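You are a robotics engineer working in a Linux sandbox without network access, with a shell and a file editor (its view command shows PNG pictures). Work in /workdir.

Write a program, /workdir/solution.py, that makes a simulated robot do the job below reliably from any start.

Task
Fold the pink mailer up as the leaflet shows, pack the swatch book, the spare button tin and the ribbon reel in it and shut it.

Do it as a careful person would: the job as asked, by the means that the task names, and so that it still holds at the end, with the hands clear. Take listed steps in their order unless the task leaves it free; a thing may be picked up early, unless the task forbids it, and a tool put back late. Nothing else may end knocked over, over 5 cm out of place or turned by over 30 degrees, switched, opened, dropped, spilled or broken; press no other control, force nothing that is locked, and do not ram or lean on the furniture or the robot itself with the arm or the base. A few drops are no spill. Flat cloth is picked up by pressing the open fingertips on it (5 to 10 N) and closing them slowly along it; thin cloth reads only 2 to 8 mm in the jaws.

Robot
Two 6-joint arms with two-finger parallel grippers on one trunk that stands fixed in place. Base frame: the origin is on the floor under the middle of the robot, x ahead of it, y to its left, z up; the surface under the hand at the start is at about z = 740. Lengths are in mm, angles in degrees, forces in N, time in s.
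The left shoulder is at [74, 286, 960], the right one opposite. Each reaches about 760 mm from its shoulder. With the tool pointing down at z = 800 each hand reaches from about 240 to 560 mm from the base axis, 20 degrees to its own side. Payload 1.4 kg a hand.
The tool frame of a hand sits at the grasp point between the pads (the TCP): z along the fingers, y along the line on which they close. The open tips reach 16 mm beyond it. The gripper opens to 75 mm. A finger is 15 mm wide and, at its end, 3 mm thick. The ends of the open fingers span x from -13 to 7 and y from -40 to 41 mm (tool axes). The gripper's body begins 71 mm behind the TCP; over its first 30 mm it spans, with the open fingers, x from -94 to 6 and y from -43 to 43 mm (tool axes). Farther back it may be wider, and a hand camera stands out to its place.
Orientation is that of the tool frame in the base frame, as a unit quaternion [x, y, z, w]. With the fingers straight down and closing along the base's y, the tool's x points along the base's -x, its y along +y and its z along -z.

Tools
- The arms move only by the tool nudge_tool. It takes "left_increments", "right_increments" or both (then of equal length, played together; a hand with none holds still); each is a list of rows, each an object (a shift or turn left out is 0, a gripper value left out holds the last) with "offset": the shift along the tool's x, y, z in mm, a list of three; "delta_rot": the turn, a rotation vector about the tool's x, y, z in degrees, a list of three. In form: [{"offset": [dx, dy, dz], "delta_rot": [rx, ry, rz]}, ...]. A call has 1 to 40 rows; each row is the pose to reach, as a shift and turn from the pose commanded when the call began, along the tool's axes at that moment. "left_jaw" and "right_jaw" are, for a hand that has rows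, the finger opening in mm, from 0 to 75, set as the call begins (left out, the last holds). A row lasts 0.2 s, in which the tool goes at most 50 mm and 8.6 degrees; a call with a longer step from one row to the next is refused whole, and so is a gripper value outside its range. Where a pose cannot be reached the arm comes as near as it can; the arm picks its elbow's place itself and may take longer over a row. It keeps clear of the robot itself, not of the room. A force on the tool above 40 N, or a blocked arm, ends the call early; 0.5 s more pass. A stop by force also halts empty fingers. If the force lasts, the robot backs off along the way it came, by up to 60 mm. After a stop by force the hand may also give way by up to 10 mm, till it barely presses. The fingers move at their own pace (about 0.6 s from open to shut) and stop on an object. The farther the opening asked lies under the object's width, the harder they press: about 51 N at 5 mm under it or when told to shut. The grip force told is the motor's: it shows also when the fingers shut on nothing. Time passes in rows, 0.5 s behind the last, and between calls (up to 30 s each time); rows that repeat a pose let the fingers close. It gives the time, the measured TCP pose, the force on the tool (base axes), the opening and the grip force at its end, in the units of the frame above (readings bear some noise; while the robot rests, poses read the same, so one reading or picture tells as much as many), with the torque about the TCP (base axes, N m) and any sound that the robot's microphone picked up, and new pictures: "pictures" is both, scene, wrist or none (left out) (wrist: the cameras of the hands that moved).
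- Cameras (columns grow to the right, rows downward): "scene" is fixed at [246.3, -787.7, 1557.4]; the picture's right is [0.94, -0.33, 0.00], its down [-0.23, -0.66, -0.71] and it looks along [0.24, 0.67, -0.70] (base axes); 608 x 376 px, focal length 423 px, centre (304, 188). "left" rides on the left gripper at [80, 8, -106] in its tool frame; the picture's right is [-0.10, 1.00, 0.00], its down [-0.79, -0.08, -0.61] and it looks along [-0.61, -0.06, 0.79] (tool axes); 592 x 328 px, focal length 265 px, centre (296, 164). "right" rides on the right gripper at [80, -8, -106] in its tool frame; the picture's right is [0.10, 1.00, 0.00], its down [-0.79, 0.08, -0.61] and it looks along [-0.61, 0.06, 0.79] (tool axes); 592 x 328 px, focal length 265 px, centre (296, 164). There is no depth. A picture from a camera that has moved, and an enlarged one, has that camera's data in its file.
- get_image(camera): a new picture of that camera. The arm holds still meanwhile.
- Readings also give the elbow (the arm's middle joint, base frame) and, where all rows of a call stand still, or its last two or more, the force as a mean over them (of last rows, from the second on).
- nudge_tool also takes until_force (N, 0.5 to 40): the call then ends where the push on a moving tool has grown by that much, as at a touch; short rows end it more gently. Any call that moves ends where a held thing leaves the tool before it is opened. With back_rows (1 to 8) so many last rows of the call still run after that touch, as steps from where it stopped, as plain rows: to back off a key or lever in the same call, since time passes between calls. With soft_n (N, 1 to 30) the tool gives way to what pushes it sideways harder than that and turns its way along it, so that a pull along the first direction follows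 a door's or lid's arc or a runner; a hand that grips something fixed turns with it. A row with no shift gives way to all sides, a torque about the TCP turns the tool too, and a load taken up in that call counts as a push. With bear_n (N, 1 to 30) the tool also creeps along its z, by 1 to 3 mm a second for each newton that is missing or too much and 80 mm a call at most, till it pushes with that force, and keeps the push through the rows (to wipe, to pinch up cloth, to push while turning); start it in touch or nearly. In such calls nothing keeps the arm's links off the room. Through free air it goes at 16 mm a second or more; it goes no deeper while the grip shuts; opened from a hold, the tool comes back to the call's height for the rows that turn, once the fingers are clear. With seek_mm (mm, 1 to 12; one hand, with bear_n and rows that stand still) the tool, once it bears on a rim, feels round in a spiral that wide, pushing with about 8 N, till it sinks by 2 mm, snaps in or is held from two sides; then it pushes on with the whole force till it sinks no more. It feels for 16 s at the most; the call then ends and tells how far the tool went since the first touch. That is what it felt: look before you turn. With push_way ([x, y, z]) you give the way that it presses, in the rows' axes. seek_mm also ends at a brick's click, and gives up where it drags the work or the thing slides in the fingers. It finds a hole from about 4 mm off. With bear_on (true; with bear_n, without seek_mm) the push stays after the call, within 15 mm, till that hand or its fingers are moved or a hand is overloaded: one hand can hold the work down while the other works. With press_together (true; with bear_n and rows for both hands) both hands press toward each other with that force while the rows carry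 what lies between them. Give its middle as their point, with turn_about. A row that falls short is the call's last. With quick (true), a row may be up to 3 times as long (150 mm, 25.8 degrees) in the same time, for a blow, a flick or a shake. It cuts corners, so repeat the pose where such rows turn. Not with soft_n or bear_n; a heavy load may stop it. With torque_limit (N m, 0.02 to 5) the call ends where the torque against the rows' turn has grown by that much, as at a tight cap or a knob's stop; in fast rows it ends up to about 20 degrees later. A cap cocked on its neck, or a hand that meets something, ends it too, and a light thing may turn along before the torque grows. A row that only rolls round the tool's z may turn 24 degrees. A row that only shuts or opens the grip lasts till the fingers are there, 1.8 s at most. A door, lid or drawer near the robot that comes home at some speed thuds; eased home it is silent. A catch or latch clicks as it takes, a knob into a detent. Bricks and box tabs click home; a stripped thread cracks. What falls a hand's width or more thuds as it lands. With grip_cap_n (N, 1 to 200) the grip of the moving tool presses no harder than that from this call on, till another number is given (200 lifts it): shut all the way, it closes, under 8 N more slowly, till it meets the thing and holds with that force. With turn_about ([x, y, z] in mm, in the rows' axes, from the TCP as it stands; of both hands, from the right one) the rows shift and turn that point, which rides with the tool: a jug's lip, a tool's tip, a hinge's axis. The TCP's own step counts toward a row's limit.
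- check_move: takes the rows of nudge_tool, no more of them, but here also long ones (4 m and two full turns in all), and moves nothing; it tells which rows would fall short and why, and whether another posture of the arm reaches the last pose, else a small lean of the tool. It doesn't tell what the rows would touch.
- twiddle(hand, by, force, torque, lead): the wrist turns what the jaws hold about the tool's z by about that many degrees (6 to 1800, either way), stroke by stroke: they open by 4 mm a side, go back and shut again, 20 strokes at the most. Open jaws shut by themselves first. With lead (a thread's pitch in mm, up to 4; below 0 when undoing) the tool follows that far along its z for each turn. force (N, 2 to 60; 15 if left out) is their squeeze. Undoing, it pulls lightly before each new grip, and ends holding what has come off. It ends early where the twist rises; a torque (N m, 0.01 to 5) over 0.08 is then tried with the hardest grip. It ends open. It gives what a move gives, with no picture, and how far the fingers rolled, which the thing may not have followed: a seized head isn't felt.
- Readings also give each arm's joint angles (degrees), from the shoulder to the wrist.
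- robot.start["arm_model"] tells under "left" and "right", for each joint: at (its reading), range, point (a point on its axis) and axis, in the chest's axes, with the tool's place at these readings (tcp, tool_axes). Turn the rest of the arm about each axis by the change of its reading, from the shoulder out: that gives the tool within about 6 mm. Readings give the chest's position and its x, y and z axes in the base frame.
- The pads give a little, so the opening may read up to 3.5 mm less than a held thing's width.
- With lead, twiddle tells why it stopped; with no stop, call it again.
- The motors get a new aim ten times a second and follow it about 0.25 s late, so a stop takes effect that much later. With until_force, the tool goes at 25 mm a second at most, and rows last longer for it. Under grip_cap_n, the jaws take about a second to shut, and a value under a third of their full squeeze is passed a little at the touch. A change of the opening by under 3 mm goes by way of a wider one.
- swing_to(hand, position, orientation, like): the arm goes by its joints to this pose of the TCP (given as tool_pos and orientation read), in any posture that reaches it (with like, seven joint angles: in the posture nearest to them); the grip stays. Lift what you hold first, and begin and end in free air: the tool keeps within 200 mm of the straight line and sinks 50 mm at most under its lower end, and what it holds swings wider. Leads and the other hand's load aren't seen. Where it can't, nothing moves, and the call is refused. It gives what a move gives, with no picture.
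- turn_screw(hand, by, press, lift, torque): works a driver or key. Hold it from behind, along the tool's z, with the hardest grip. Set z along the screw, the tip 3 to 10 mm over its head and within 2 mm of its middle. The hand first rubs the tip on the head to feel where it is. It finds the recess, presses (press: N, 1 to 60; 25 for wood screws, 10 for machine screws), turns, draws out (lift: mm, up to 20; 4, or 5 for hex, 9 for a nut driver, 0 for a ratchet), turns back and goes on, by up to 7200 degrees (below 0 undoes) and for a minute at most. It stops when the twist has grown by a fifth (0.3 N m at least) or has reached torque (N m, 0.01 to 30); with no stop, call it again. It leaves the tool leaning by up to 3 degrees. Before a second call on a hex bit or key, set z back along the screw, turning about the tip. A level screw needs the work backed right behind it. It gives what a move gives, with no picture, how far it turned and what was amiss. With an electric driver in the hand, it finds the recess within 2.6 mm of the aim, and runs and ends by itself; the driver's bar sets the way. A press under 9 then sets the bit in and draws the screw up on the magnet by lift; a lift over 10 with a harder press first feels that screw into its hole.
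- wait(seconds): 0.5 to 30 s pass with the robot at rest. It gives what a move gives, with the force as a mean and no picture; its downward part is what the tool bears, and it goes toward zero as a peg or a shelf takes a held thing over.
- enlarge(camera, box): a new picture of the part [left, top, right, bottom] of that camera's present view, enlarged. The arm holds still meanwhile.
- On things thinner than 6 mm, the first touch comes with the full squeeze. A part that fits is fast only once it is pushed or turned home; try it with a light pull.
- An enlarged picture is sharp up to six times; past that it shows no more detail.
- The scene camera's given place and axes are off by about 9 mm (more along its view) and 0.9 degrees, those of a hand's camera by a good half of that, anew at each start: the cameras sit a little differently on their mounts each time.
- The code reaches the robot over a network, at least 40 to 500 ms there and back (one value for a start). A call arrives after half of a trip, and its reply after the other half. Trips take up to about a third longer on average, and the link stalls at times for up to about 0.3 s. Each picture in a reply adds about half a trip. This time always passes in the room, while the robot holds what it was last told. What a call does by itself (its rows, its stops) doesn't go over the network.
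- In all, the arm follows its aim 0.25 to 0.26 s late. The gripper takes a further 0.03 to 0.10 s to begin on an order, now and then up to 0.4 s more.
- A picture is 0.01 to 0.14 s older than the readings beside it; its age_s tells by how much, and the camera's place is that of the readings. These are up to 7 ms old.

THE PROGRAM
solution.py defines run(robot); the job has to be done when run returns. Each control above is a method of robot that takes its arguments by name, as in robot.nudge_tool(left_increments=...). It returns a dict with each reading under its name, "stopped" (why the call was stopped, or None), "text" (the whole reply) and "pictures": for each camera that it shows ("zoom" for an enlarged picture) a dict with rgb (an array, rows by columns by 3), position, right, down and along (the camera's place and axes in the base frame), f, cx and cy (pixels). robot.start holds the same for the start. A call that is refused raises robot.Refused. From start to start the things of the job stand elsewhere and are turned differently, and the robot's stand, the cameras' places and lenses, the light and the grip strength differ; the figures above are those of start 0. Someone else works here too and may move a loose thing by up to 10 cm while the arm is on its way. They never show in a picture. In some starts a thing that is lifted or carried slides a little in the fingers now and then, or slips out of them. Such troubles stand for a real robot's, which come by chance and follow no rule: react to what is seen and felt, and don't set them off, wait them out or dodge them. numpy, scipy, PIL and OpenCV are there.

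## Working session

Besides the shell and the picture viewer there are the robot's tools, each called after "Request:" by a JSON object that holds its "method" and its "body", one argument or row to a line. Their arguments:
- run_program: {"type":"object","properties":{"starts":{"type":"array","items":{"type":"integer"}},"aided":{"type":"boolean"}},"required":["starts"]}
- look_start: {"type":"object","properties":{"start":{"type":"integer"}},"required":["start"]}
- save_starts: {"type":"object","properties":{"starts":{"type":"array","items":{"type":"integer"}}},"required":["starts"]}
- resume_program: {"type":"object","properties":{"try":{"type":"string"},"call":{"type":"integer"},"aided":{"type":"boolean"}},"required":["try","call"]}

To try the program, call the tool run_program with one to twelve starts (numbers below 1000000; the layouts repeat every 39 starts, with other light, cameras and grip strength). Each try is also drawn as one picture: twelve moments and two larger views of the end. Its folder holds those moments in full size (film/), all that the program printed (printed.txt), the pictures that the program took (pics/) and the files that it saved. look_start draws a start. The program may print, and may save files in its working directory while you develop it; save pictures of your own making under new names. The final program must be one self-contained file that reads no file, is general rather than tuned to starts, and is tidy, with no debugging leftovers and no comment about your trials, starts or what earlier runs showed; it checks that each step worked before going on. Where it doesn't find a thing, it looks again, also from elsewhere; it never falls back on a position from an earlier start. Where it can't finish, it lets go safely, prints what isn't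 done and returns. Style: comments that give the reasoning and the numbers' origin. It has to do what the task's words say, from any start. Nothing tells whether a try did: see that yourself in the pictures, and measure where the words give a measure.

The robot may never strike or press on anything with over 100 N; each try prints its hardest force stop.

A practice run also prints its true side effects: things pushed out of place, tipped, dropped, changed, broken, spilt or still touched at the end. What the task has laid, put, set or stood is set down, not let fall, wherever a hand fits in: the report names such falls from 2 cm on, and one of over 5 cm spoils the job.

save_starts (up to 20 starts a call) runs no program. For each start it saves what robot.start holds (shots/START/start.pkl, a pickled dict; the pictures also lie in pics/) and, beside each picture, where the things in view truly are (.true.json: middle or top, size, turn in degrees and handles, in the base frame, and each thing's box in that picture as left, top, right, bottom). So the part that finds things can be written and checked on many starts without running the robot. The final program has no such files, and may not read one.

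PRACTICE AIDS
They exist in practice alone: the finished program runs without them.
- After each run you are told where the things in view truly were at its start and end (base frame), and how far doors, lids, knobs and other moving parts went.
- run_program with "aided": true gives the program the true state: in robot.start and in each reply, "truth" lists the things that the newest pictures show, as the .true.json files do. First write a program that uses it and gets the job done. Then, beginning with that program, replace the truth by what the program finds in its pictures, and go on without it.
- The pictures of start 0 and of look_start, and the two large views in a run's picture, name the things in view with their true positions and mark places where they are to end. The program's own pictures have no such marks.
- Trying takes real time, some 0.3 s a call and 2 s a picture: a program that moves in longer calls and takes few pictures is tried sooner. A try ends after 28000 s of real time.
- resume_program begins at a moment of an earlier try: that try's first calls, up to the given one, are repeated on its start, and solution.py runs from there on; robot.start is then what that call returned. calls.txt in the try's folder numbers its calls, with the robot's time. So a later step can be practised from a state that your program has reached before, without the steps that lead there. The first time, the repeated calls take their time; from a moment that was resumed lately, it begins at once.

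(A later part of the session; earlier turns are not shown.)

Request:
{"method": "run_program", "body": {
  "starts": [83,108,113,80,94,100,78,81,82,84,85,87],
  "aided": true
}}

```text
start 83: the program ran to its end; ended at 831 s after 429 calls; force stops 0; side effects: button tin on the floor; ribbon on the floor; button tin was dropped, not set down; ribbon was dropped, not set down; picture: runs/077_start83/film.png
truly, at the start (base frame, mm): pink mailer middle [462.0, 91.0, 741.0], turned -11.0 degrees; swatch book middle [350.0, 376.0, 748.0], turned 20.0 degrees; pink mailer inside top [463.0, 95.0, 743.0], turned -11.0 degrees; spare button tin middle [583.0, -149.0, 748.0], turned 105.0 degrees; ribbon reel middle [510.0, -219.0, 748.0], turned 72.0 degrees; pink mailer left back ear middle [366.0, 203.0, 741.0], turned to 0.0 degrees (shut 90.0, open 0.0); pink mailer left outer wall middle [334.0, 116.0, 741.0], turned to -0.0 degrees (shut 90.0, open 0.0); pink mailer left lid wing middle [390.0, 293.0, 741.0], turned to 0.0 degrees (shut 90.0, open 0.0); pink mailer left wall top middle [295.0, 124.0, 741.0], turned to 0.0 degrees (shut 90.0, open 0.0); pink mailer left inner wall middle [257.0, 131.0, 741.0], turned to 0.0 degrees (shut 90.0, open 0.0); pink mailer back wall middle [480.0, 183.0, 741.0], turned to -0.0 degrees (shut 90.0, open 0.0); pink mailer lid middle [497.0, 272.0, 741.0], turned to -0.0 degrees (shut 90.0, open 0.0); pink mailer left front ear middle [331.0, 23.0, 741.0], turned to -0.0 degrees (shut 90.0, open 0.0); pink mailer tuck flap middle [514.0, 358.0, 741.0], turned to -0.0 degrees (shut 90.0, open 0.0); pink mailer front wall middle [444.0, 0.0, 741.0], turned to 0.0 degrees (shut 90.0, open 0.0);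 pink mailer right back ear middle [592.0, 159.0, 741.0], turned to 0.0 degrees (shut 90.0, open 0.0)
truly, at the end (base frame, mm): pink mailer middle [395.0, 31.0, 741.0], turned -92.0 degrees; swatch book middle [392.0, 62.0, 751.0], turned -2.0 degrees; pink mailer inside top [399.0, 31.0, 743.0], turned -92.0 degrees; pink mailer left lid wing middle [464.0, 138.0, 869.0], turned to 1.2 degrees (shut 90.0, open 0.0); pink mailer left wall top middle [398.0, 122.0, 815.0], turned to 81.3 degrees (shut 90.0, open 0.0); pink mailer left front ear middle [367.0, 123.0, 777.0], turned to 89.5 degrees (shut 90.0, open 0.0); pink mailer left outer wall middle [398.0, 125.0, 778.0], turned to 89.7 degrees (shut 90.0, open 0.0); pink mailer left inner wall middle [398.0, 118.0, 780.0], turned to 98.1 degrees (shut 90.0, open 0.0); pink mailer right lid wing middle [456.0, -80.0, 869.0], turned to 0.0 degrees (shut 90.0, open 0.0); pink mailer tuck flap middle [468.0, 28.0, 956.0], turned to 0.1 degrees (shut 90.0, open 0.0); pink mailer right wall top middle [391.0, -59.0, 815.0], turned to 83.3 degrees (shut 90.0, open 0.0); pink mailer lid middle [461.0, 29.0, 869.0], turned to -1.0 degrees (shut 90.0, open 0.0); pink mailer right outer wall middle [391.0, -62.0, 778.0], turned to 89.6 degrees (shut 90.0, open 0.0); pink mailer right inner wall middle [391.0, -55.0, 779.0], turned to 96.1 degrees (shut 90.0, open 0.0); pink mailer right back ear middle [424.0, -60.0, 778.0], turned to 89.5 degrees (shut 90.0, open 0.0); pink mailer front wall middle [338.0, 34.0, 778.0], turned to 89.9 degrees (shut 90.0, open 0.0)
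truly, parts that move: pink mailer left back ear turns from 90 (shut) to 0 (open) degrees: 0 at the start, -48.7 to 172 on the way, 89.5 at the end; pink mailer left outer wall turns from 90 (shut) to 0 (open) degrees: -0 at the start, -0.3 to 90.3 on the way, 89.7 at the end; pink mailer left lid wing turns from 90 (shut) to 0 (open) degrees: 0 at the start, 0 to 7.8 on the way, 1.2 at the end; pink mailer left wall top turns from 90 (shut) to 0 (open) degrees: 0 at the start, 0 to 99.4 on the way, 81.3 at the end; pink mailer left inner wall turns from 90 (shut) to 0 (open) degrees: 0 at the start, 0 to 110.1 on the way, 98.1 at the end; pink mailer back wall turns from 90 (shut) to 0 (open) degrees: -0 at the start, -0 to 152.6 on the way, 86.1 at the end; pink mailer lid turns from 90 (shut) to 0 (open) degrees: -0 at the start, -3.4 to 9.2 on the way, -1 at the end; pink mailer left front ear turns from 90 (shut) to 0 (open) degrees: -0 at the start, -34.2 to 172 on the way, 89.5 at the end
TROUBLE the ribbon reel was not found
reached tray

start 108: the program ran to its end; ended at 1165 s after 547 calls; force stops 0; side effects: none; picture: runs/077_start108/film.png
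truly, at the start (base frame, mm): pink mailer middle [460.0, 18.0, 741.0], turned -42.0 degrees; swatch book middle [356.0, 301.0, 748.0], turned -101.0 degrees; pink mailer inside top [463.0, 21.0, 743.0], turned -42.0 degrees; spare button tin middle [385.0, -255.0, 748.0], turned 111.0 degrees; ribbon reel middle [491.0, -324.0, 748.0], turned 40.0 degrees; pink mailer left outer wall middle [364.0, 106.0, 741.0], turned to -0.0 degrees (shut 90.0, open 0.0); pink mailer left wall top middle [335.0, 133.0, 741.0], turned to 0.0 degrees (shut 90.0, open 0.0); pink mailer left front ear middle [314.0, 28.0, 741.0], turned to -0.0 degrees (shut 90.0, open 0.0); pink mailer left inner wall middle [306.0, 159.0, 741.0], turned to 0.0 degrees (shut 90.0, open 0.0); pink mailer front wall middle [398.0, -50.0, 741.0], turned to 0.0 degrees (shut 90.0, open 0.0); pink mailer right front ear middle [484.0, -127.0, 741.0], turned to -0.0 degrees (shut 90.0, open 0.0); pink mailer left back ear middle [437.0, 164.0, 741.0], turned to 0.0 degrees (shut 90.0, open 0.0); pink mailer back wall middle [523.0, 87.0, 741.0], turned to -0.0 degrees (shut 90.0, open 0.0); pink mailer right outer wall middle [556.0, -69.0, 741.0], turned to -0.0 degrees (shut 90.0, open 0.0); pink mailer left lid wing middle [504.0, 228.0, 741.0], turned to 0.0 degrees (shut 90.0, open 0.0); pink mailer right wall top middle [586.0, -96.0, 741.0], turned to 0.0 degrees (shut 90.0, open 0.0)
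truly, at the end (base frame, mm): pink mailer middle [371.0, -36.0, 741.0], turned -50.0 degrees; pink mailer right front ear middle [405.0, -125.0, 777.0], turned to 89.5 degrees (shut 90.0, open 0.0); pink mailer right wall top middle [430.0, -105.0, 815.0], turned to 80.4 degrees (shut 90.0, open 0.0); pink mailer right outer wall middle [432.0, -108.0, 778.0], turned to 89.7 degrees (shut 90.0, open 0.0); pink mailer right inner wall middle [427.0, -102.0, 780.0], turned to 99.0 degrees (shut 90.0, open 0.0); pink mailer right lid wing middle [425.0, -96.0, 785.0], turned to 93.4 degrees (shut 90.0, open 0.0); pink mailer front wall middle [328.0, -73.0, 778.0], turned to 89.3 degrees (shut 90.0, open 0.0); pink mailer tuck flap middle [330.0, -71.0, 777.0], turned to 88.3 degrees (shut 90.0, open 0.0); pink mailer lid middle [371.0, -36.0, 812.0], turned to 91.4 degrees (shut 90.0, open 0.0); pink mailer left wall top middle [313.0, 33.0, 815.0], turned to 80.6 degrees (shut 90.0, open 0.0); pink mailer left outer wall middle [311.0, 35.0, 778.0], turned to 89.7 degrees (shut 90.0, open 0.0); pink mailer left inner wall middle [315.0, 30.0, 780.0], turned to 98.8 degrees (shut 90.0, open 0.0); pink mailer left lid wing middle [321.0, 26.0, 785.0], turned to 93.5 degrees (shut 90.0, open 0.0); leaflet middle [762.0, -362.0, 873.0], turned -90.0 degrees; pink mailer back wall middle [414.0, 0.0, 778.0], turned to 91.0 degrees (shut 90.0, open 0.0)
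truly, parts that move: pink mailer left outer wall turns from 90 (shut) to 0 (open) degrees: -0 at the start, -0.4 to 90.4 on the way, 89.7 at the end; pink mailer left wall top turns from 90 (shut) to 0 (open) degrees: 0 at the start, 0 to 99 on the way, 80.6 at the end; pink mailer left front ear turns from 90 (shut) to 0 (open) degrees: -0 at the start, -30.7 to 171.6 on the way, 89.5 at the end; pink mailer left inner wall turns from 90 (shut) to 0 (open) degrees: 0 at the start, 0 to 110.2 on the way, 98.8 at the end; pink mailer front wall turns from 90 (shut) to 0 (open) degrees: 0 at the start, 0 to 148.2 on the way, 89.3 at the end; pink mailer right front ear turns from 90 (shut) to 0 (open) degrees: -0 at the start, -30.7 to 172 on the way, 89.5 at the end; pink mailer left back ear turns from 90 (shut) to 0 (open) degrees: 0 at the start, -52.7 to 172 on the way, 89.5 at the end; pink mailer back wall turns from 90 (shut) to 0 (open) degrees: -0 at the start, -0 to 153.6 on the way, 91 at the end
reached shut

start 113: the program ran to its end; ended at 1152 s after 543 calls; force stops 0; side effects: none; picture: runs/077_start113/film.png
truly, at the start (base frame, mm): pink mailer middle [366.0, 128.0, 741.0], turned -72.0 degrees; swatch book middle [508.0, 424.0, 748.0], turned 176.0 degrees; pink mailer inside top [369.0, 129.0, 743.0], turned -72.0 degrees; spare button tin middle [504.0, -158.0, 748.0], turned -114.0 degrees; ribbon reel middle [373.0, -211.0, 748.0], turned 100.0 degrees; pink mailer right front ear middle [315.0, -10.0, 741.0], turned to -0.0 degrees (shut 90.0, open 0.0); pink mailer left outer wall middle [325.0, 251.0, 741.0], turned to -0.0 degrees (shut 90.0, open 0.0); pink mailer right wall top middle [419.0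, -33.0, 741.0], turned to 0.0 degrees (shut 90.0, open 0.0); pink mailer right inner wall middle [431.0, -71.0, 741.0], turned to 0.0 degrees (shut 90.0, open 0.0); pink mailer left back ear middle [416.0, 266.0, 741.0], turned to 0.0 degrees (shut 90.0, open 0.0); pink mailer back wall middle [454.0, 157.0, 741.0], turned to -0.0 degrees (shut 90.0, open 0.0); pink mailer left front ear middle [242.0, 208.0, 741.0], turned to -0.0 degrees (shut 90.0, open 0.0); pink mailer front wall middle [278.0, 99.0, 741.0], turned to -0.0 degrees (shut 90.0, open 0.0); pink mailer right outer wall middle [406.0, 4.0, 741.0], turned to -0.0 degrees (shut 90.0, open 0.0); pink mailer left wall top middle [312.0, 289.0, 741.0], turned to 0.0 degrees (shut 90.0, open 0.0); pink mailer left inner wall middle [300.0, 326.0, 741.0], turned to 0.0 degrees (shut 90.0, open 0.0)
truly, at the end (base frame, mm): pink mailer middle [360.0, -37.0, 741.0], turned -51.0 degrees; pink mailer right wall top middle [417.0, -107.0, 815.0], turned to 80.5 degrees (shut 90.0, open 0.0); pink mailer right outer wall middle [419.0, -110.0, 778.0], turned to 89.7 degrees (shut 90.0, open 0.0); pink mailer right inner wall middle [414.0, -104.0, 780.0], turned to 98.9 degrees (shut 90.0, open 0.0); pink mailer front wall middle [316.0, -72.0, 778.0], turned to 89.3 degrees (shut 90.0, open 0.0); pink mailer tuck flap middle [318.0, -70.0, 777.0], turned to 88.3 degrees (shut 90.0, open 0.0); pink mailer lid middle [361.0, -36.0, 812.0], turned to 91.4 degrees (shut 90.0, open 0.0); pink mailer left wall top middle [304.0, 34.0, 815.0], turned to 81.7 degrees (shut 90.0, open 0.0); pink mailer left outer wall middle [302.0, 36.0, 778.0], turned to 89.7 degrees (shut 90.0, open 0.0); pink mailer left inner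 wall middle [306.0, 31.0, 780.0], turned to 97.7 degrees (shut 90.0, open 0.0); pink mailer left lid wing middle [312.0, 27.0, 785.0], turned to 93.4 degrees (shut 90.0, open 0.0); pink mailer back wall middle [404.0, -2.0, 778.0], turned to 91.0 degrees (shut 90.0, open 0.0)
truly, parts that move: pink mailer right front ear turns from 90 (shut) to 0 (open) degrees: -0 at the start, -36.8 to 171.5 on the way, 89.5 at the end; pink mailer left outer wall turns from 90 (shut) to 0 (open) degrees: -0 at the start, -0.3 to 90.3 on the way, 89.7 at the end; pink mailer right wall top turns from 90 (shut) to 0 (open) degrees: 0 at the start, -0.1 to 99.2 on the way, 80.5 at the end; pink mailer right inner wall turns from 90 (shut) to 0 (open) degrees: 0 at the start, 0 to 110.6 on the way, 98.9 at the end; pink mailer left back ear turns from 90 (shut) to 0 (open) degrees: 0 at the start, -60.7 to 171.9 on the way, 89.5 at the end; pink mailer back wall turns from 90 (shut) to 0 (open) degrees: -0 at the start, -0 to 156.1 on the way, 91 at the end; pink mailer left front ear turns from 90 (shut) to 0 (open) degrees: -0 at the start, -36.8 to 170.6 on the way, 89.5 at the end; pink mailer front wall turns from 90 (shut) to 0 (open) degrees: -0 at the start, -0 to 149.7 on the way, 89.3 at the end
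reached shut

start 80: the program ran to its end; ended at 1062 s after 546 calls; force stops 0; side effects: none; picture: runs/077_start80/film.png
truly, at the start (base frame, mm): pink mailer middle [360.0, 117.0, 741.0], turned -78.0 degrees; swatch book middle [403.0, 454.0, 748.0], turned -42.0 degrees; pink mailer inside top [364.0, 118.0, 743.0], turned -78.0 degrees; spare button tin middle [284.0, -92.0, 748.0], turned -62.0 degrees; ribbon reel middle [473.0, -288.0, 748.0], turned 83.0 degrees; pink mailer right front ear middle [294.0, -15.0, 741.0], turned to -0.0 degrees (shut 90.0, open 0.0); pink mailer left front ear middle [247.0, 211.0, 741.0], turned to -0.0 degrees (shut 90.0, open 0.0); pink mailer left outer wall middle [333.0, 244.0, 741.0], turned to -0.0 degrees (shut 90.0, open 0.0); pink mailer front wall middle [269.0, 98.0, 741.0], turned to -0.0 degrees (shut 90.0, open 0.0); pink mailer left wall top middle [325.0, 283.0, 741.0], turned to 0.0 degrees (shut 90.0, open 0.0); pink mailer right wall top middle [394.0, -49.0, 741.0], turned to 0.0 degrees (shut 90.0, open 0.0); pink mailer right inner wall middle [402.0, -88.0, 741.0], turned to 0.0 degrees (shut 90.0, open 0.0); pink mailer right outer wall middle [386.0, -10.0, 741.0], turned to -0.0 degrees (shut 90.0, open 0.0); pink mailer left inner wall middle [317.0, 321.0, 741.0], turned to 0.0 degrees (shut 90.0, open 0.0); pink mailer left back ear middle [426.0, 248.0, 741.0], turned to 0.0 degrees (shut 90.0, open 0.0); pink mailer back wall middle [451.0, 136.0, 741.0], turned to -0.0 degrees (shut 90.0, open 0.0)
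truly, at the end (base frame, mm): pink mailer right front ear middle [401.0, -129.0, 777.0], turned to 89.5 degrees (shut 90.0, open 0.0); pink mailer right wall top middle [426.0, -109.0, 815.0], turned to 83.2 degrees (shut 90.0, open 0.0); pink mailer right outer wall middle [428.0, -112.0, 778.0], turned to 89.7 degrees (shut 90.0, open 0.0); pink mailer right inner wall middle [423.0, -106.0, 779.0], turned to 96.2 degrees (shut 90.0, open 0.0); pink mailer right lid wing middle [421.0, -101.0, 785.0], turned to 91.9 degrees (shut 90.0, open 0.0); pink mailer front wall middle [325.0, -75.0, 778.0], turned to 89.3 degrees (shut 90.0, open 0.0); pink mailer tuck flap middle [327.0, -73.0, 777.0], turned to 88.3 degrees (shut 90.0, open 0.0); pink mailer lid middle [369.0, -39.0, 812.0], turned to 91.4 degrees (shut 90.0, open 0.0); pink mailer left wall top middle [312.0, 31.0, 815.0], turned to 80.5 degrees (shut 90.0, open 0.0); pink mailer left outer wall middle [310.0, 33.0, 778.0], turned to 89.7 degrees (shut 90.0, open 0.0); leaflet middle [693.0, -225.0, 873.0], turned -103.0 degrees; pink mailer left inner wall middle [314.0, 28.0, 780.0], turned to 98.8 degrees (shut 90.0, open 0.0); pink mailer left lid wing middle [319.0, 25.0, 785.0], turned to 91.6 degrees (shut 90.0, open 0.0); pink mailer back wall middle [412.0, -4.0, 778.0], turned to 91.0 degrees (shut 90.0, open 0.0)
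truly, parts that move: pink mailer right front ear turns from 90 (shut) to 0 (open) degrees: -0 at the start, -30.2 to 170.8 on the way, 89.5 at the end; pink mailer left front ear turns from 90 (shut) to 0 (open) degrees: -0 at the start, -30.2 to 172 on the way, 89.5 at the end; pink mailer left outer wall turns from 90 (shut) to 0 (open) degrees: -0 at the start, -0.2 to 90.3 on the way, 89.7 at the end; pink mailer front wall turns from 90 (shut) to 0 (open) degrees: -0 at the start, -0 to 148.1 on the way, 89.3 at the end; pink mailer left wall top turns from 90 (shut) to 0 (open) degrees: 0 at the start, 0 to 99.2 on the way, 80.5 at the end; pink mailer right wall top turns from 90 (shut) to 0 (open) degrees: 0 at the start, -0.1 to 99.2 on the way, 83.2 at the end; pink mailer right inner wall turns from 90 (shut) to 0 (open) degrees: 0 at the start, 0 to 106.1 on the way, 96.2 at the end; pink mailer right outer wall turns from 90 (shut) to 0 (open) degrees: -0 at the start, -0.3 to 90.3 on the way, 89.7 at the end
reached shut

start 94: the program ran to its end; ended at 1083 s after 540 calls; force stops 0; side effects: none; picture: runs/077_start94/film.png
truly, at the start (base frame, mm): pink mailer middle [399.0, 109.0, 741.0], turned -14.0 degrees; swatch book middle [300.0, 452.0, 748.0], turned 52.0 degrees; pink mailer inside top [400.0, 113.0, 743.0], turned -14.0 degrees; spare button tin middle [408.0, -145.0, 748.0], turned -2.0 degrees; ribbon reel middle [335.0, -71.0, 748.0], turned -163.0 degrees; pink mailer front wall middle [376.0, 19.0, 741.0], turned to 0.0 degrees (shut 90.0, open 0.0); pink mailer left front ear middle [264.0, 49.0, 741.0], turned to -0.0 degrees (shut 90.0, open 0.0); pink mailer left back ear middle [309.0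, 226.0, 741.0], turned to 0.0 degrees (shut 90.0, open 0.0); pink mailer right front ear middle [488.0, -8.0, 741.0], turned to -0.0 degrees (shut 90.0, open 0.0); pink mailer left lid wing middle [338.0, 314.0, 741.0], turned to 0.0 degrees (shut 90.0, open 0.0); pink mailer left outer wall middle [273.0, 141.0, 741.0], turned to -0.0 degrees (shut 90.0, open 0.0); pink mailer left wall top middle [234.0, 151.0, 741.0], turned to 0.0 degrees (shut 90.0, open 0.0); pink mailer back wall middle [421.0, 200.0, 741.0], turned to -0.0 degrees (shut 90.0, open 0.0); pink mailer left inner wall middle [196.0, 161.0, 741.0], turned to 0.0 degrees (shut 90.0, open 0.0); pink mailer lid middle [444.0, 288.0, 741.0], turned to -0.0 degrees (shut 90.0, open 0.0); pink mailer right outer wall middle [525.0, 77.0, 741.0], turned to -0.0 degrees (shut 90.0, open 0.0)
truly, at the end (base frame, mm): pink mailer middle [358.0, -34.0, 741.0], turned -52.0 degrees; pink mailer right front ear middle [389.0, -125.0, 777.0], turned to 89.5 degrees (shut 90.0, open 0.0); leaflet middle [622.0, -271.0, 873.0], turned -91.0 degrees; pink mailer right wall top middle [414.0, -105.0, 815.0], turned to 81.2 degrees (shut 90.0, open 0.0); pink mailer right outer wall middle [416.0, -108.0, 778.0], turned to 89.7 degrees (shut 90.0, open 0.0); pink mailer right inner wall middle [412.0, -102.0, 780.0], turned to 98.2 degrees (shut 90.0, open 0.0); pink mailer right lid wing middle [409.0, -96.0, 785.0], turned to 92.8 degrees (shut 90.0, open 0.0); pink mailer front wall middle [313.0, -70.0, 778.0], turned to 89.3 degrees (shut 90.0, open 0.0); pink mailer tuck flap middle [316.0, -68.0, 777.0], turned to 88.3 degrees (shut 90.0, open 0.0); pink mailer lid middle [358.0, -34.0, 812.0], turned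 to 91.4 degrees (shut 90.0, open 0.0); pink mailer left wall top middle [302.0, 36.0, 815.0], turned to 83.1 degrees (shut 90.0, open 0.0); pink mailer left outer wall middle [300.0, 39.0, 778.0], turned to 89.7 degrees (shut 90.0, open 0.0); pink mailer left inner wall middle [304.0, 33.0, 779.0], turned to 96.3 degrees (shut 90.0, open 0.0); pink mailer left lid wing middle [309.0, 30.0, 785.0], turned to 92.8 degrees (shut 90.0, open 0.0); pink mailer back wall middle [402.0, 0.0, 778.0], turned to 91.0 degrees (shut 90.0, open 0.0)
truly, parts that move: pink mailer front wall turns from 90 (shut) to 0 (open) degrees: 0 at the start, 0 to 148 on the way, 89.3 at the end; pink mailer left front ear turns from 90 (shut) to 0 (open) degrees: -0 at the start, -30 to 170.7 on the way, 89.5 at the end; pink mailer left back ear turns from 90 (shut) to 0 (open) degrees: 0 at the start, -59.7 to 172 on the way, 89.5 at the end; pink mailer right front ear turns from 90 (shut) to 0 (open) degrees: -0 at the start, -30 to 172 on the way, 89.5 at the end; pink mailer left lid wing turns from 90 (shut) to 0 (open) degrees: 0 at the start, 0 to 172 on the way, 92.8 at the end; pink mailer left outer wall turns from 90 (shut) to 0 (open) degrees: -0 at the start, -0.4 to 90.3 on the way, 89.7 at the end; pink mailer left wall top turns from 90 (shut) to 0 (open) degrees: 0 at the start, 0 to 99.5 on the way, 83.1 at the end; pink mailer back wall turns from 90 (shut) to 0 (open) degrees: -0 at the start, -0 to 155.7 on the way, 91 at the end
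reached shut

start 100: the program ran to its end; ended at 1111 s after 554 calls; force stops 0; side effects: none; picture: runs/077_start100/film.png
truly, at the start (base frame, mm): pink mailer middle [480.0, 119.0, 741.0], turned -67.0 degrees; swatch book middle [265.0, 307.0, 748.0], turned -130.0 degrees; pink mailer inside top [484.0, 120.0, 743.0], turned -67.0 degrees; spare button tin middle [409.0, -236.0, 748.0], turned -43.0 degrees; ribbon reel middle [486.0, -363.0, 748.0], turned 120.0 degrees; pink mailer left front ear middle [351.0, 189.0, 741.0], turned to -0.0 degrees (shut 90.0, open 0.0); pink mailer front wall middle [395.0, 82.0, 741.0], turned to 0.0 degrees (shut 90.0, open 0.0); pink mailer right front ear middle [441.0, -23.0, 741.0], turned to -0.0 degrees (shut 90.0, open 0.0); pink mailer left outer wall middle [429.0, 238.0, 741.0], turned to -0.0 degrees (shut 90.0, open 0.0); pink mailer left wall top middle [414.0, 275.0, 741.0], turned to 0.0 degrees (shut 90.0, open 0.0); pink mailer left inner wall middle [398.0, 311.0, 741.0], turned to 0.0 degrees (shut 90.0, open 0.0); pink mailer right outer wall middle [531.0, -1.0, 741.0], turned to -0.0 degrees (shut 90.0, open 0.0); pink mailer right wall top middle [547.0, -38.0, 741.0], turned to 0.0 degrees (shut 90.0, open 0.0); pink mailer right inner wall middle [562.0, -74.0, 741.0], turned to 0.0 degrees (shut 90.0, open 0.0); pink mailer left back ear middle [519.0, 261.0, 741.0], turned to 0.0 degrees (shut 90.0, open 0.0); pink mailer back wall middle [566.0, 155.0, 741.0], turned to -0.0 degrees (shut 90.0, open 0.0)
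truly, at the end (base frame, mm): pink mailer middle [366.0, -40.0, 741.0], turned -50.0 degrees; pink mailer right front ear middle [399.0, -129.0, 777.0], turned to 89.5 degrees (shut 90.0, open 0.0); pink mailer right wall top middle [424.0, -109.0, 815.0], turned to 80.3 degrees (shut 90.0, open 0.0); pink mailer right outer wall middle [426.0, -111.0, 778.0], turned to 89.7 degrees (shut 90.0, open 0.0); pink mailer right inner wall middle [421.0, -106.0, 780.0], turned to 99.0 degrees (shut 90.0, open 0.0); pink mailer front wall middle [322.0, -76.0, 778.0], turned to 89.3 degrees (shut 90.0, open 0.0); leaflet middle [685.0, -325.0, 873.0], turned -86.0 degrees; pink mailer tuck flap middle [324.0, -74.0, 777.0], turned to 88.3 degrees (shut 90.0, open 0.0); pink mailer lid middle [366.0, -39.0, 812.0], turned to 91.4 degrees (shut 90.0, open 0.0); pink mailer left wall top middle [308.0, 30.0, 815.0], turned to 81.3 degrees (shut 90.0, open 0.0); pink mailer left outer wall middle [306.0, 32.0, 778.0], turned to 89.7 degrees (shut 90.0, open 0.0); pink mailer left inner wall middle [310.0, 27.0, 780.0], turned to 98.1 degrees (shut 90.0, open 0.0); pink mailer left lid wing middle [315.0, 24.0, 785.0], turned to 92.3 degrees (shut 90.0, open 0.0); pink mailer back wall middle [409.0, -4.0, 778.0], turned to 91.0 degrees (shut 90.0, open 0.0)
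truly, parts that move: pink mailer left front ear turns from 90 (shut) to 0 (open) degrees: -0 at the start, -32.6 to 172 on the way, 89.5 at the end; pink mailer front wall turns from 90 (shut) to 0 (open) degrees: 0 at the start, 0 to 148.6 on the way, 89.3 at the end; pink mailer right front ear turns from 90 (shut) to 0 (open) degrees: -0 at the start, -32.6 to 171.1 on the way, 89.5 at the end; pink mailer left outer wall turns from 90 (shut) to 0 (open) degrees: -0 at the start, -0.3 to 90.4 on the way, 89.7 at the end; pink mailer left wall top turns from 90 (shut) to 0 (open) degrees: 0 at the start, 0 to 99.5 on the way, 81.3 at the end; pink mailer left inner wall turns from 90 (shut) to 0 (open) degrees: 0 at the start, 0 to 110.1 on the way, 98.1 at the end; pink mailer right outer wall turns from 90 (shut) to 0 (open) degrees: -0 at the start, -0.4 to 90.3 on the way, 89.7 at the end; pink mailer right wall top turns from 90 (shut) to 0 (open) degrees: 0 at the start, 0 to 99.3 on the way, 80.3 at the end
reached shut

start 78: the program ran to its end; ended at 1357 s after 563 calls; force stops 0; side effects: none; picture: runs/077_start78/film.png
truly, at the start (base frame, mm): pink mailer middle [308.0, -106.0, 741.0], turned -66.0 degrees; swatch book middle [437.0, 315.0, 748.0], turned -179.0 degrees; pink mailer inside top [312.0, -104.0, 743.0], turned -66.0 degrees; spare button tin middle [501.0, -237.0, 748.0], turned -41.0 degrees; ribbon reel middle [426.0, -396.0, 748.0], turned 37.0 degrees; pink mailer left outer wall middle [256.0, 13.0, 741.0], turned to -0.0 degrees (shut 90.0, open 0.0); pink mailer left wall top middle [240.0, 50.0, 741.0], turned to 0.0 degrees (shut 90.0, open 0.0); pink mailer left back ear middle [346.0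, 36.0, 741.0], turned to 0.0 degrees (shut 90.0, open 0.0); pink mailer left inner wall middle [224.0, 86.0, 741.0], turned to 0.0 degrees (shut 90.0, open 0.0); pink mailer left front ear middle [178.0, -37.0, 741.0], turned to -0.0 degrees (shut 90.0, open 0.0); pink mailer right wall top middle [377.0, -261.0, 741.0], turned to 0.0 degrees (shut 90.0, open 0.0); pink mailer back wall middle [394.0, -69.0, 741.0], turned to -0.0 degrees (shut 90.0, open 0.0); pink mailer right front ear middle [271.0, -248.0, 741.0], turned to -0.0 degrees (shut 90.0, open 0.0); pink mailer right outer wall middle [361.0, -225.0, 741.0], turned to -0.0 degrees (shut 90.0, open 0.0); pink mailer right inner wall middle [392.0, -297.0, 741.0], turned to 0.0 degrees (shut 90.0, open 0.0); pink mailer front wall middle [223.0, -143.0, 741.0], turned to -0.0 degrees (shut 90.0, open 0.0)
truly, at the end (base frame, mm): pink mailer middle [346.0, -39.0, 741.0], turned -51.0 degrees; pink mailer right front ear middle [378.0, -129.0, 777.0], turned to 89.7 degrees (shut 90.0, open 0.0); pink mailer right wall top middle [403.0, -109.0, 815.0], turned to 83.0 degrees (shut 90.0, open 0.0); pink mailer right outer wall middle [405.0, -112.0, 778.0], turned to 89.7 degrees (shut 90.0, open 0.0); pink mailer right inner wall middle [400.0, -106.0, 779.0], turned to 96.4 degrees (shut 90.0, open 0.0); pink mailer right lid wing middle [397.0, -100.0, 785.0], turned to 94.8 degrees (shut 90.0, open 0.0); pink mailer front wall middle [302.0, -74.0, 778.0], turned to 89.3 degrees (shut 90.0, open 0.0); pink mailer tuck flap middle [304.0, -73.0, 777.0], turned to 88.3 degrees (shut 90.0, open 0.0); pink mailer lid middle [346.0, -39.0, 812.0], turned to 91.4 degrees (shut 90.0, open 0.0); pink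 mailer left wall top middle [289.0, 32.0, 815.0], turned to 83.1 degrees (shut 90.0, open 0.0); pink mailer left outer wall middle [287.0, 34.0, 778.0], turned to 89.7 degrees (shut 90.0, open 0.0); pink mailer left inner wall middle [292.0, 29.0, 779.0], turned to 96.3 degrees (shut 90.0, open 0.0); pink mailer left lid wing middle [298.0, 25.0, 785.0], turned to 95.1 degrees (shut 90.0, open 0.0); leaflet middle [719.0, -345.0, 873.0], turned -87.0 degrees; pink mailer back wall middle [389.0, -4.0, 778.0], turned to 91.0 degrees (shut 90.0, open 0.0)
truly, parts that move: pink mailer left outer wall turns from 90 (shut) to 0 (open) degrees: -0 at the start, -0.2 to 90.4 on the way, 89.7 at the end; pink mailer left wall top turns from 90 (shut) to 0 (open) degrees: 0 at the start, 0 to 99.1 on the way, 83.1 at the end; pink mailer left back ear turns from 90 (shut) to 0 (open) degrees: 0 at the start, -57.8 to 171.9 on the way, 89.5 at the end; pink mailer left inner wall turns from 90 (shut) to 0 (open) degrees: 0 at the start, 0 to 98.7 on the way, 96.3 at the end; pink mailer left front ear turns from 90 (shut) to 0 (open) degrees: -0 at the start, -40.6 to 172 on the way, 89.5 at the end; pink mailer right wall top turns from 90 (shut) to 0 (open) degrees: 0 at the start, -0.1 to 98.8 on the way, 83 at the end; pink mailer back wall turns from 90 (shut) to 0 (open) degrees: -0 at the start, -0 to 155.1 on the way, 91 at the end; pink mailer right front ear turns from 90 (shut) to 0 (open) degrees: -0 at the start, -40.6 to 171.8 on the way, 89.7 at the end
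reached shut

start 81: the program ran to its end; ended at 1324 s after 554 calls; force stops 0; side effects: none; picture: runs/077_start81/film.png
truly, at the start (base frame, mm): pink mailer middle [366.0, -72.0, 741.0], turned -28.0 degrees; swatch book middle [286.0, 309.0, 748.0], turned 80.0 degrees; pink mailer inside top [367.0, -69.0, 743.0], turned -28.0 degrees; spare button tin middle [520.0, -279.0, 748.0], turned 148.0 degrees; ribbon reel middle [334.0, -289.0, 748.0], turned -130.0 degrees; pink mailer left back ear middle [308.0, 63.0, 741.0], turned to 0.0 degrees (shut 90.0, open 0.0); pink mailer left outer wall middle [251.0, -11.0, 741.0], turned to -0.0 degrees (shut 90.0, open 0.0); pink mailer left wall top middle [216.0, 8.0, 741.0], turned to -0.0 degrees (shut 90.0, open 0.0); pink mailer left inner wall middle [182.0, 27.0, 741.0], turned to -0.0 degrees (shut 90.0, open 0.0); pink mailer left lid wing middle [357.0, 141.0, 741.0], turned to 0.0 degrees (shut 90.0, open 0.0); pink mailer back wall middle [410.0, 10.0, 741.0], turned to -0.0 degrees (shut 90.0, open 0.0); pink mailer left front ear middle [221.0, -98.0, 741.0], turned to -0.0 degrees (shut 90.0, open 0.0); pink mailer lid middle [453.0, 90.0, 741.0], turned to -0.0 degrees (shut 90.0, open 0.0); pink mailer front wall middle [322.0, -154.0, 741.0], turned to 0.0 degrees (shut 90.0, open 0.0); pink mailer right front ear middle [424.0, -207.0, 741.0], turned to -0.0 degrees (shut 90.0, open 0.0); pink mailer tuck flap middle [495.0, 167.0, 741.0], turned to -0.0 degrees (shut 90.0, open 0.0)
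truly, at the end (base frame, mm): pink mailer right wall top middle [414.0, -108.0, 815.0], turned to 80.9 degrees (shut 90.0, open 0.0); pink mailer right outer wall middle [417.0, -110.0, 778.0], turned to 89.7 degrees (shut 90.0, open 0.0); pink mailer right inner wall middle [412.0, -105.0, 780.0], turned to 98.5 degrees (shut 90.0, open 0.0); pink mailer front wall middle [313.0, -74.0, 778.0], turned to 89.3 degrees (shut 90.0, open 0.0); pink mailer tuck flap middle [316.0, -72.0, 777.0], turned to 88.3 degrees (shut 90.0, open 0.0); pink mailer lid middle [357.0, -38.0, 812.0], turned to 91.4 degrees (shut 90.0, open 0.0); pink mailer left wall top middle [300.0, 32.0, 815.0], turned to 81.5 degrees (shut 90.0, open 0.0); pink mailer left outer wall middle [298.0, 34.0, 778.0], turned to 89.7 degrees (shut 90.0, open 0.0); pink mailer left inner wall middle [302.0, 29.0, 780.0], turned to 97.9 degrees (shut 90.0, open 0.0); pink mailer left lid wing middle [308.0, 25.0, 785.0], turned to 95.0 degrees (shut 90.0, open 0.0); pink mailer back wall middle [400.0, -3.0, 778.0], turned to 91.0 degrees (shut 90.0, open 0.0)
truly, parts that move: pink mailer left back ear turns from 90 (shut) to 0 (open) degrees: 0 at the start, -51.5 to 172 on the way, 89.5 at the end; pink mailer left outer wall turns from 90 (shut) to 0 (open) degrees: -0 at the start, -0.4 to 90.4 on the way, 89.7 at the end; pink mailer left wall top turns from 90 (shut) to 0 (open) degrees: -0 at the start, -0.1 to 99.3 on the way, 81.5 at the end; pink mailer left inner wall turns from 90 (shut) to 0 (open) degrees: -0 at the start, -0 to 107.3 on the way, 97.9 at the end; pink mailer left lid wing turns from 90 (shut) to 0 (open) degrees: 0 at the start, 0 to 172 on the way, 95 at the end; pink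 mailer back wall turns from 90 (shut) to 0 (open) degrees: -0 at the start, -0 to 153.3 on the way, 91 at the end; pink mailer left front ear turns from 90 (shut) to 0 (open) degrees: -0 at the start, -45.1 to 170.6 on the way, 89.5 at the end; pink mailer lid turns from 90 (shut) to 0 (open) degrees: -0 at the start, -5.8 to 91.4 on the way, 91.4 at the end
reached shut

start 82: the program ran to its end; ended at 1260 s after 618 calls; force stops 0; side effects: none; picture: runs/077_start82/film.png
truly, at the start (base frame, mm): pink mailer middle [354.0, -69.0, 741.0], turned -75.0 degrees; swatch book middle [309.0, 319.0, 748.0], turned -56.0 degrees; pink mailer inside top [358.0, -68.0, 743.0], turned -75.0 degrees; spare button tin middle [376.0, -366.0, 748.0], turned 28.0 degrees; ribbon reel middle [568.0, -219.0, 748.0], turned 117.0 degrees; pink mailer right front ear middle [296.0, -205.0, 741.0], turned to -0.0 degrees (shut 90.0, open 0.0); pink mailer right wall top middle [399.0, -233.0, 741.0], turned to 0.0 degrees (shut 90.0, open 0.0); pink mailer right inner wall middle [410.0, -271.0, 741.0], turned to 0.0 degrees (shut 90.0, open 0.0); pink mailer right outer wall middle [389.0, -195.0, 741.0], turned to -0.0 degrees (shut 90.0, open 0.0); pink mailer left outer wall middle [320.0, 56.0, 741.0], turned to -0.0 degrees (shut 90.0, open 0.0); pink mailer left front ear middle [235.0, 17.0, 741.0], turned to -0.0 degrees (shut 90.0, open 0.0); pink mailer left wall top middle [309.0, 94.0, 741.0], turned to 0.0 degrees (shut 90.0, open 0.0); pink mailer left inner wall middle [299.0, 132.0, 741.0], turned to 0.0 degrees (shut 90.0, open 0.0); pink mailer right back ear middle [473.0, -156.0, 741.0], turned to 0.0 degrees (shut 90.0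, open 0.0); pink mailer front wall middle [265.0, -94.0, 741.0], turned to -0.0 degrees (shut 90.0, open 0.0); pink mailer left back ear middle [412.0, 66.0, 741.0], turned to 0.0 degrees (shut 90.0, open 0.0)
truly, at the end (base frame, mm): pink mailer middle [349.0, -47.0, 741.0], turned -51.0 degrees; pink mailer right front ear middle [381.0, -137.0, 777.0], turned to 89.5 degrees (shut 90.0, open 0.0); pink mailer right wall top middle [405.0, -117.0, 815.0], turned to 80.4 degrees (shut 90.0, open 0.0); pink mailer right outer wall middle [408.0, -120.0, 778.0], turned to 89.7 degrees (shut 90.0, open 0.0); pink mailer right inner wall middle [403.0, -114.0, 780.0], turned to 98.9 degrees (shut 90.0, open 0.0); pink mailer right lid wing middle [401.0, -108.0, 785.0], turned to 92.8 degrees (shut 90.0, open 0.0); pink mailer front wall middle [305.0, -82.0, 778.0], turned to 89.3 degrees (shut 90.0, open 0.0); pink mailer tuck flap middle [307.0, -80.0, 777.0], turned to 88.3 degrees (shut 90.0, open 0.0); pink mailer lid middle [349.0, -46.0, 812.0], turned to 91.4 degrees (shut 90.0, open 0.0); pink mailer left wall top middle [293.0, 24.0, 815.0], turned to 82.2 degrees (shut 90.0, open 0.0); pink mailer left outer wall middle [291.0, 26.0, 778.0], turned to 89.7 degrees (shut 90.0, open 0.0); pink mailer left inner wall middle [295.0, 21.0, 779.0], turned to 97.2 degrees (shut 90.0, open 0.0); pink mailer left lid wing middle [300.0, 17.0, 785.0], turned to 93.0 degrees (shut 90.0, open 0.0); leaflet middle [724.0, -399.0, 873.0], turned -88.0 degrees; pink mailer back wall middle [393.0, -12.0, 778.0], turned to 91.0 degrees (shut 90.0, open 0.0)
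truly, parts that move: pink mailer right front ear turns from 90 (shut) to 0 (open) degrees: -0 at the start, -41.8 to 171.9 on the way, 89.5 at the end; pink mailer right wall top turns from 90 (shut) to 0 (open) degrees: 0 at the start, 0 to 99.1 on the way, 80.4 at the end; pink mailer right inner wall turns from 90 (shut) to 0 (open) degrees: 0 at the start, -0.1 to 109.9 on the way, 98.9 at the end; pink mailer right outer wall turns from 90 (shut) to 0 (open) degrees: -0 at the start, -0.4 to 90.3 on the way, 89.7 at the end; pink mailer left outer wall turns from 90 (shut) to 0 (open) degrees: -0 at the start, -0.2 to 90.4 on the way, 89.7 at the end; pink mailer left front ear turns from 90 (shut) to 0 (open) degrees: -0 at the start, -41.8 to 172 on the way, 89.5 at the end; pink mailer left wall top turns from 90 (shut) to 0 (open) degrees: 0 at the start, 0 to 98.9 on the way, 82.2 at the end; pink mailer left inner wall turns from 90 (shut) to 0 (open) degrees: 0 at the start, 0 to 103.4 on the way, 97.2 at the end
reached shut

start 84: the program ran to its end; ended at 1018 s after 529 calls; force stops 0; side effects: none; picture: runs/077_start84/film.png
truly, at the start (base frame, mm): pink mailer middle [420.0, -69.0, 741.0], turned -56.0 degrees; swatch book middle [352.0, 321.0, 748.0], turned -46.0 degrees; pink mailer inside top [423.0, -67.0, 743.0], turned -56.0 degrees; spare button tin middle [318.0, -422.0, 748.0], turned 166.0 degrees; ribbon reel middle [492.0, -421.0, 748.0], turned 71.0 degrees; pink mailer left wall top middle [325.0, 72.0, 741.0], turned to 0.0 degrees (shut 90.0, open 0.0); pink mailer left inner wall middle [303.0, 104.0, 741.0], turned to 0.0 degrees (shut 90.0, open 0.0); pink mailer left front ear middle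 [280.0, -25.0, 741.0], turned to -0.0 degrees (shut 90.0, open 0.0); pink mailer left outer wall middle [347.0, 38.0, 741.0], turned to -0.0 degrees (shut 90.0, open 0.0); pink mailer right front ear middle [408.0, -216.0, 741.0], turned to -0.0 degrees (shut 90.0, open 0.0); pink mailer front wall middle [343.0, -121.0, 741.0], turned to -0.0 degrees (shut 90.0, open 0.0); pink mailer left back ear middle [431.0, 77.0, 741.0], turned to 0.0 degrees (shut 90.0, open 0.0); pink mailer right outer wall middle [493.0, -177.0, 741.0], turned to -0.0 degrees (shut 90.0, open 0.0); pink mailer right wall top middle [515.0, -210.0, 741.0], turned to 0.0 degrees (shut 90.0, open 0.0); pink mailer right inner wall middle [537.0, -243.0, 741.0], turned to 0.0 degrees (shut 90.0, open 0.0); pink mailer back wall middle [497.0, -17.0, 741.0], turned to -0.0 degrees (shut 90.0, open 0.0)
truly, at the end (base frame, mm): pink mailer right wall top middle [408.0, -112.0, 815.0], turned to 81.9 degrees (shut 90.0, open 0.0); pink mailer right outer wall middle [411.0, -115.0, 778.0], turned to 89.7 degrees (shut 90.0, open 0.0); pink mailer right inner wall middle [406.0, -109.0, 780.0], turned to 97.4 degrees (shut 90.0, open 0.0); pink mailer right lid wing middle [404.0, -104.0, 785.0], turned to 92.2 degrees (shut 90.0, open 0.0); pink mailer front wall middle [307.0, -78.0, 778.0], turned to 89.3 degrees (shut 90.0, open 0.0); pink mailer tuck flap middle [310.0, -76.0, 777.0], turned to 88.3 degrees (shut 90.0, open 0.0); pink mailer lid middle [352.0, -42.0, 812.0], turned to 91.4 degrees (shut 90.0, open 0.0); pink mailer left wall top middle [295.0, 28.0, 815.0], turned to 83.5 degrees (shut 90.0, open 0.0); pink mailer left outer wall middle [293.0, 31.0, 778.0], turned to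 89.7 degrees (shut 90.0, open 0.0); pink mailer left inner wall middle [297.0, 25.0, 779.0], turned to 95.9 degrees (shut 90.0, open 0.0); pink mailer left lid wing middle [302.0, 22.0, 785.0], turned to 92.3 degrees (shut 90.0, open 0.0); pink mailer back wall middle [395.0, -7.0, 778.0], turned to 91.0 degrees (shut 90.0, open 0.0)
truly, parts that move: pink mailer left wall top turns from 90 (shut) to 0 (open) degrees: 0 at the start, -0.1 to 99.3 on the way, 83.5 at the end; pink mailer left inner wall turns from 90 (shut) to 0 (open) degrees: 0 at the start, 0 to 108.9 on the way, 95.9 at the end; pink mailer left front ear turns from 90 (shut) to 0 (open) degrees: -0 at the start, -40.4 to 172 on the way, 89.5 at the end; pink mailer left outer wall turns from 90 (shut) to 0 (open) degrees: -0 at the start, -0.2 to 90.4 on the way, 89.7 at the end; pink mailer right front ear turns from 90 (shut) to 0 (open) degrees: -0 at the start, -40.4 to 171.9 on the way, 89.5 at the end; pink mailer front wall turns from 90 (shut) to 0 (open) degrees: -0 at the start, -0 to 150.7 on the way, 89.3 at the end; pink mailer left back ear turns from 90 (shut) to 0 (open) degrees: 0 at the start, -56.1 to 172 on the way, 89.5 at the end; pink mailer right outer wall turns from 90 (shut) to 0 (open) degrees: -0 at the start, -0.4 to 90.3 on the way, 89.7 at the end
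reached shut

start 85: the program ran to its end; ended at 1070 s after 525 calls; force stops 0; side effects: none; picture: runs/077_start85/film.png
truly, at the start (base frame, mm): pink mailer middle [518.0, 87.0, 741.0], turned 9.0 degrees; swatch book middle [339.0, 550.0, 748.0], turned -156.0 degrees; pink mailer inside top [517.0, 91.0, 743.0], turned 9.0 degrees; spare button tin middle [488.0, -276.0, 748.0], turned -45.0 degrees; ribbon reel middle [400.0, -218.0, 748.0], turned -94.0 degrees; pink mailer left lid wing middle [383.0, 253.0, 741.0], turned to 0.0 degrees (shut 90.0, open 0.0); pink mailer left back ear middle [390.0, 160.0, 741.0], turned to 0.0 degrees (shut 90.0, open 0.0); pink mailer left front ear middle [418.0, -21.0, 741.0], turned to -0.0 degrees (shut 90.0, open 0.0); pink mailer left wall top middle [350.0, 62.0, 741.0], turned to 0.0 degrees (shut 90.0, open 0.0); pink mailer lid middle [490.0, 269.0, 741.0], turned to -0.0 degrees (shut 90.0, open 0.0); pink mailer left outer wall middle [389.0, 68.0, 741.0], turned to -0.0 degrees (shut 90.0, open 0.0); pink mailer left inner wall middle [311.0, 56.0, 741.0], turned to 0.0 degrees (shut 90.0, open 0.0); pink mailer back wall middle [504.0, 179.0, 741.0], turned to -0.0 degrees (shut 90.0, open 0.0); pink mailer tuck flap middle [477.0, 356.0, 741.0], turned to -0.0 degrees (shut 90.0, open 0.0); pink mailer front wall middle [532.0, -5.0, 741.0], turned to 0.0 degrees (shut 90.0, open 0.0); pink mailer right lid wing middle [598.0, 285.0, 741.0], turned to 0.0 degrees (shut 90.0, open 0.0)
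truly, at the end (base frame, mm): pink mailer right front ear middle [393.0, -131.0, 777.0], turned to 89.5 degrees (shut 90.0, open 0.0); pink mailer right wall top middle [417.0, -111.0, 815.0], turned to 82.5 degrees (shut 90.0, open 0.0); pink mailer right outer wall middle [419.0, -114.0, 778.0], turned to 89.7 degrees (shut 90.0, open 0.0); pink mailer right inner wall middle [415.0, -108.0, 779.0], turned to 96.8 degrees (shut 90.0, open 0.0); pink mailer right lid wing middle [413.0, -103.0, 785.0], turned to 93.0 degrees (shut 90.0, open 0.0); pink mailer front wall middle [316.0, -77.0, 778.0], turned to 89.3 degrees (shut 90.0, open 0.0); pink mailer tuck flap middle [318.0, -75.0, 777.0], turned to 88.3 degrees (shut 90.0, open 0.0); pink mailer lid middle [361.0, -41.0, 812.0], turned to 91.4 degrees (shut 90.0, open 0.0); pink mailer left wall top middle [304.0, 29.0, 815.0], turned to 81.7 degrees (shut 90.0, open 0.0); pink mailer left outer wall middle [302.0, 32.0, 778.0], turned to 89.7 degrees (shut 90.0, open 0.0); pink mailer left inner wall middle [306.0, 26.0, 780.0], turned to 97.7 degrees (shut 90.0, open 0.0); pink mailer left lid wing middle [311.0, 23.0, 785.0], turned to 93.0 degrees (shut 90.0, open 0.0); pink mailer back wall middle [404.0, -6.0, 778.0], turned to 91.0 degrees (shut 90.0, open 0.0)
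truly, parts that move: pink mailer left lid wing turns from 90 (shut) to 0 (open) degrees: 0 at the start, 0 to 172 on the way, 93 at the end; pink mailer left back ear turns from 90 (shut) to 0 (open) degrees: 0 at the start, -48.2 to 172 on the way, 89.5 at the end; pink mailer left front ear turns from 90 (shut) to 0 (open) degrees: -0 at the start, -37.6 to 170.7 on the way, 89.5 at the end; pink mailer left wall top turns from 90 (shut) to 0 (open) degrees: 0 at the start, -0.1 to 98.8 on the way, 81.7 at the end; pink mailer lid turns from 90 (shut) to 0 (open) degrees: -0 at the start, -7.2 to 91.4 on the way, 91.4 at the end; pink mailer left outer wall turns from 90 (shut) to 0 (open) degrees: -0 at the start, -0.3 to 90.3 on the way, 89.7 at the end; pink mailer left inner wall turns from 90 (shut) to 0 (open) degrees: 0 at the start, 0 to 109.8 on the way, 97.7 at the end; pink mailer back wall turns from 90 (shut) to 0 (open) degrees: -0 at the start, -0 to 152.4 on the way, 91 at the end
reached shut

start 87: the program ran to its end; ended at 1161 s after 576 calls; force stops 0; side effects: none; picture: runs/077_start87/film.png
truly, at the start (base frame, mm): pink mailer middle [285.0, 12.0, 741.0], turned -100.0 degrees; swatch book middle [472.0, 306.0, 748.0], turned 27.0 degrees; pink mailer inside top [289.0, 11.0, 743.0], turned -100.0 degrees; spare button tin middle [467.0, -245.0, 748.0], turned 173.0 degrees; ribbon reel middle [328.0, -317.0, 748.0], turned 107.0 degrees; pink mailer right inner wall middle [249.0, -194.0, 741.0], turned to 0.0 degrees (shut 90.0, open 0.0); pink mailer right wall top middle [256.0, -156.0, 741.0], turned to 0.0 degrees (shut 90.0, open 0.0); pink mailer right back ear middle [355.0, -118.0, 741.0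], turned to 0.0 degrees (shut 90.0, open 0.0); pink mailer right outer wall middle [263.0, -116.0, 741.0], turned to -0.0 degrees (shut 90.0, open 0.0); pink mailer left outer wall middle [308.0, 140.0, 741.0], turned to -0.0 degrees (shut 90.0, open 0.0); pink mailer left wall top middle [315.0, 179.0, 741.0], turned to 0.0 degrees (shut 90.0, open 0.0); pink mailer right lid wing middle [447.0, -128.0, 741.0], turned to 0.0 degrees (shut 90.0, open 0.0); pink mailer left back ear middle [396.0, 109.0, 741.0], turned to 0.0 degrees (shut 90.0, open 0.0); pink mailer left inner wall middle [322.0, 217.0, 741.0], turned to 0.0 degrees (shut 90.0, open 0.0); pink mailer left front ear middle [215.0, 141.0, 741.0], turned to -0.0 degrees (shut 90.0, open 0.0); pink mailer back wall middle [377.0, -5.0, 741.0], turned to -0.0 degrees (shut 90.0, open 0.0)
truly, at the end (base frame, mm): pink mailer middle [368.0, -34.0, 741.0], turned -51.0 degrees; pink mailer right front ear middle [399.0, -124.0, 777.0], turned to 89.5 degrees (shut 90.0, open 0.0); pink mailer right wall top middle [424.0, -104.0, 815.0], turned to 81.7 degrees (shut 90.0, open 0.0); pink mailer right outer wall middle [426.0, -106.0, 778.0], turned to 89.7 degrees (shut 90.0, open 0.0); pink mailer right inner wall middle [422.0, -101.0, 780.0], turned to 97.7 degrees (shut 90.0, open 0.0); pink mailer right lid wing middle [420.0, -95.0, 785.0], turned to 92.7 degrees (shut 90.0, open 0.0); pink mailer front wall middle [323.0, -69.0, 778.0], turned to 89.3 degrees (shut 90.0, open 0.0); pink mailer tuck flap middle [326.0, -68.0, 777.0], turned to 88.3 degrees (shut 90.0, open 0.0); pink mailer lid middle [368.0, -34.0, 812.0], turned to 91.4 degrees (shut 90.0, open 0.0); pink mailer left wall top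 middle [311.0, 37.0, 815.0], turned to 80.9 degrees (shut 90.0, open 0.0); pink mailer left outer wall middle [309.0, 39.0, 778.0], turned to 89.7 degrees (shut 90.0, open 0.0); pink mailer left inner wall middle [313.0, 34.0, 780.0], turned to 98.5 degrees (shut 90.0, open 0.0); pink mailer left lid wing middle [318.0, 30.0, 785.0], turned to 92.5 degrees (shut 90.0, open 0.0); leaflet middle [727.0, -266.0, 873.0], turned -90.0 degrees; pink mailer back wall middle [411.0, 1.0, 778.0], turned to 91.0 degrees (shut 90.0, open 0.0)
truly, parts that move: pink mailer right inner wall turns from 90 (shut) to 0 (open) degrees: 0 at the start, 0 to 109.7 on the way, 97.7 at the end; pink mailer right wall top turns from 90 (shut) to 0 (open) degrees: 0 at the start, -0.1 to 99.4 on the way, 81.7 at the end; pink mailer right back ear turns from 90 (shut) to 0 (open) degrees: 0 at the start, -60.3 to 172 on the way, 89.5 at the end; pink mailer right outer wall turns from 90 (shut) to 0 (open) degrees: -0 at the start, -0.4 to 90.3 on the way, 89.7 at the end; pink mailer left outer wall turns from 90 (shut) to 0 (open) degrees: -0 at the start, -0.4 to 90.3 on the way, 89.7 at the end; pink mailer left wall top turns from 90 (shut) to 0 (open) degrees: 0 at the start, -0.1 to 99.2 on the way, 80.9 at the end; pink mailer right lid wing turns from 90 (shut) to 0 (open) degrees: 0 at the start, 0 to 172 on the way, 92.7 at the end; pink mailer left back ear turns from 90 (shut) to 0 (open) degrees: 0 at the start, -60.3 to 172 on the way, 89.5 at the end
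reached shut
```

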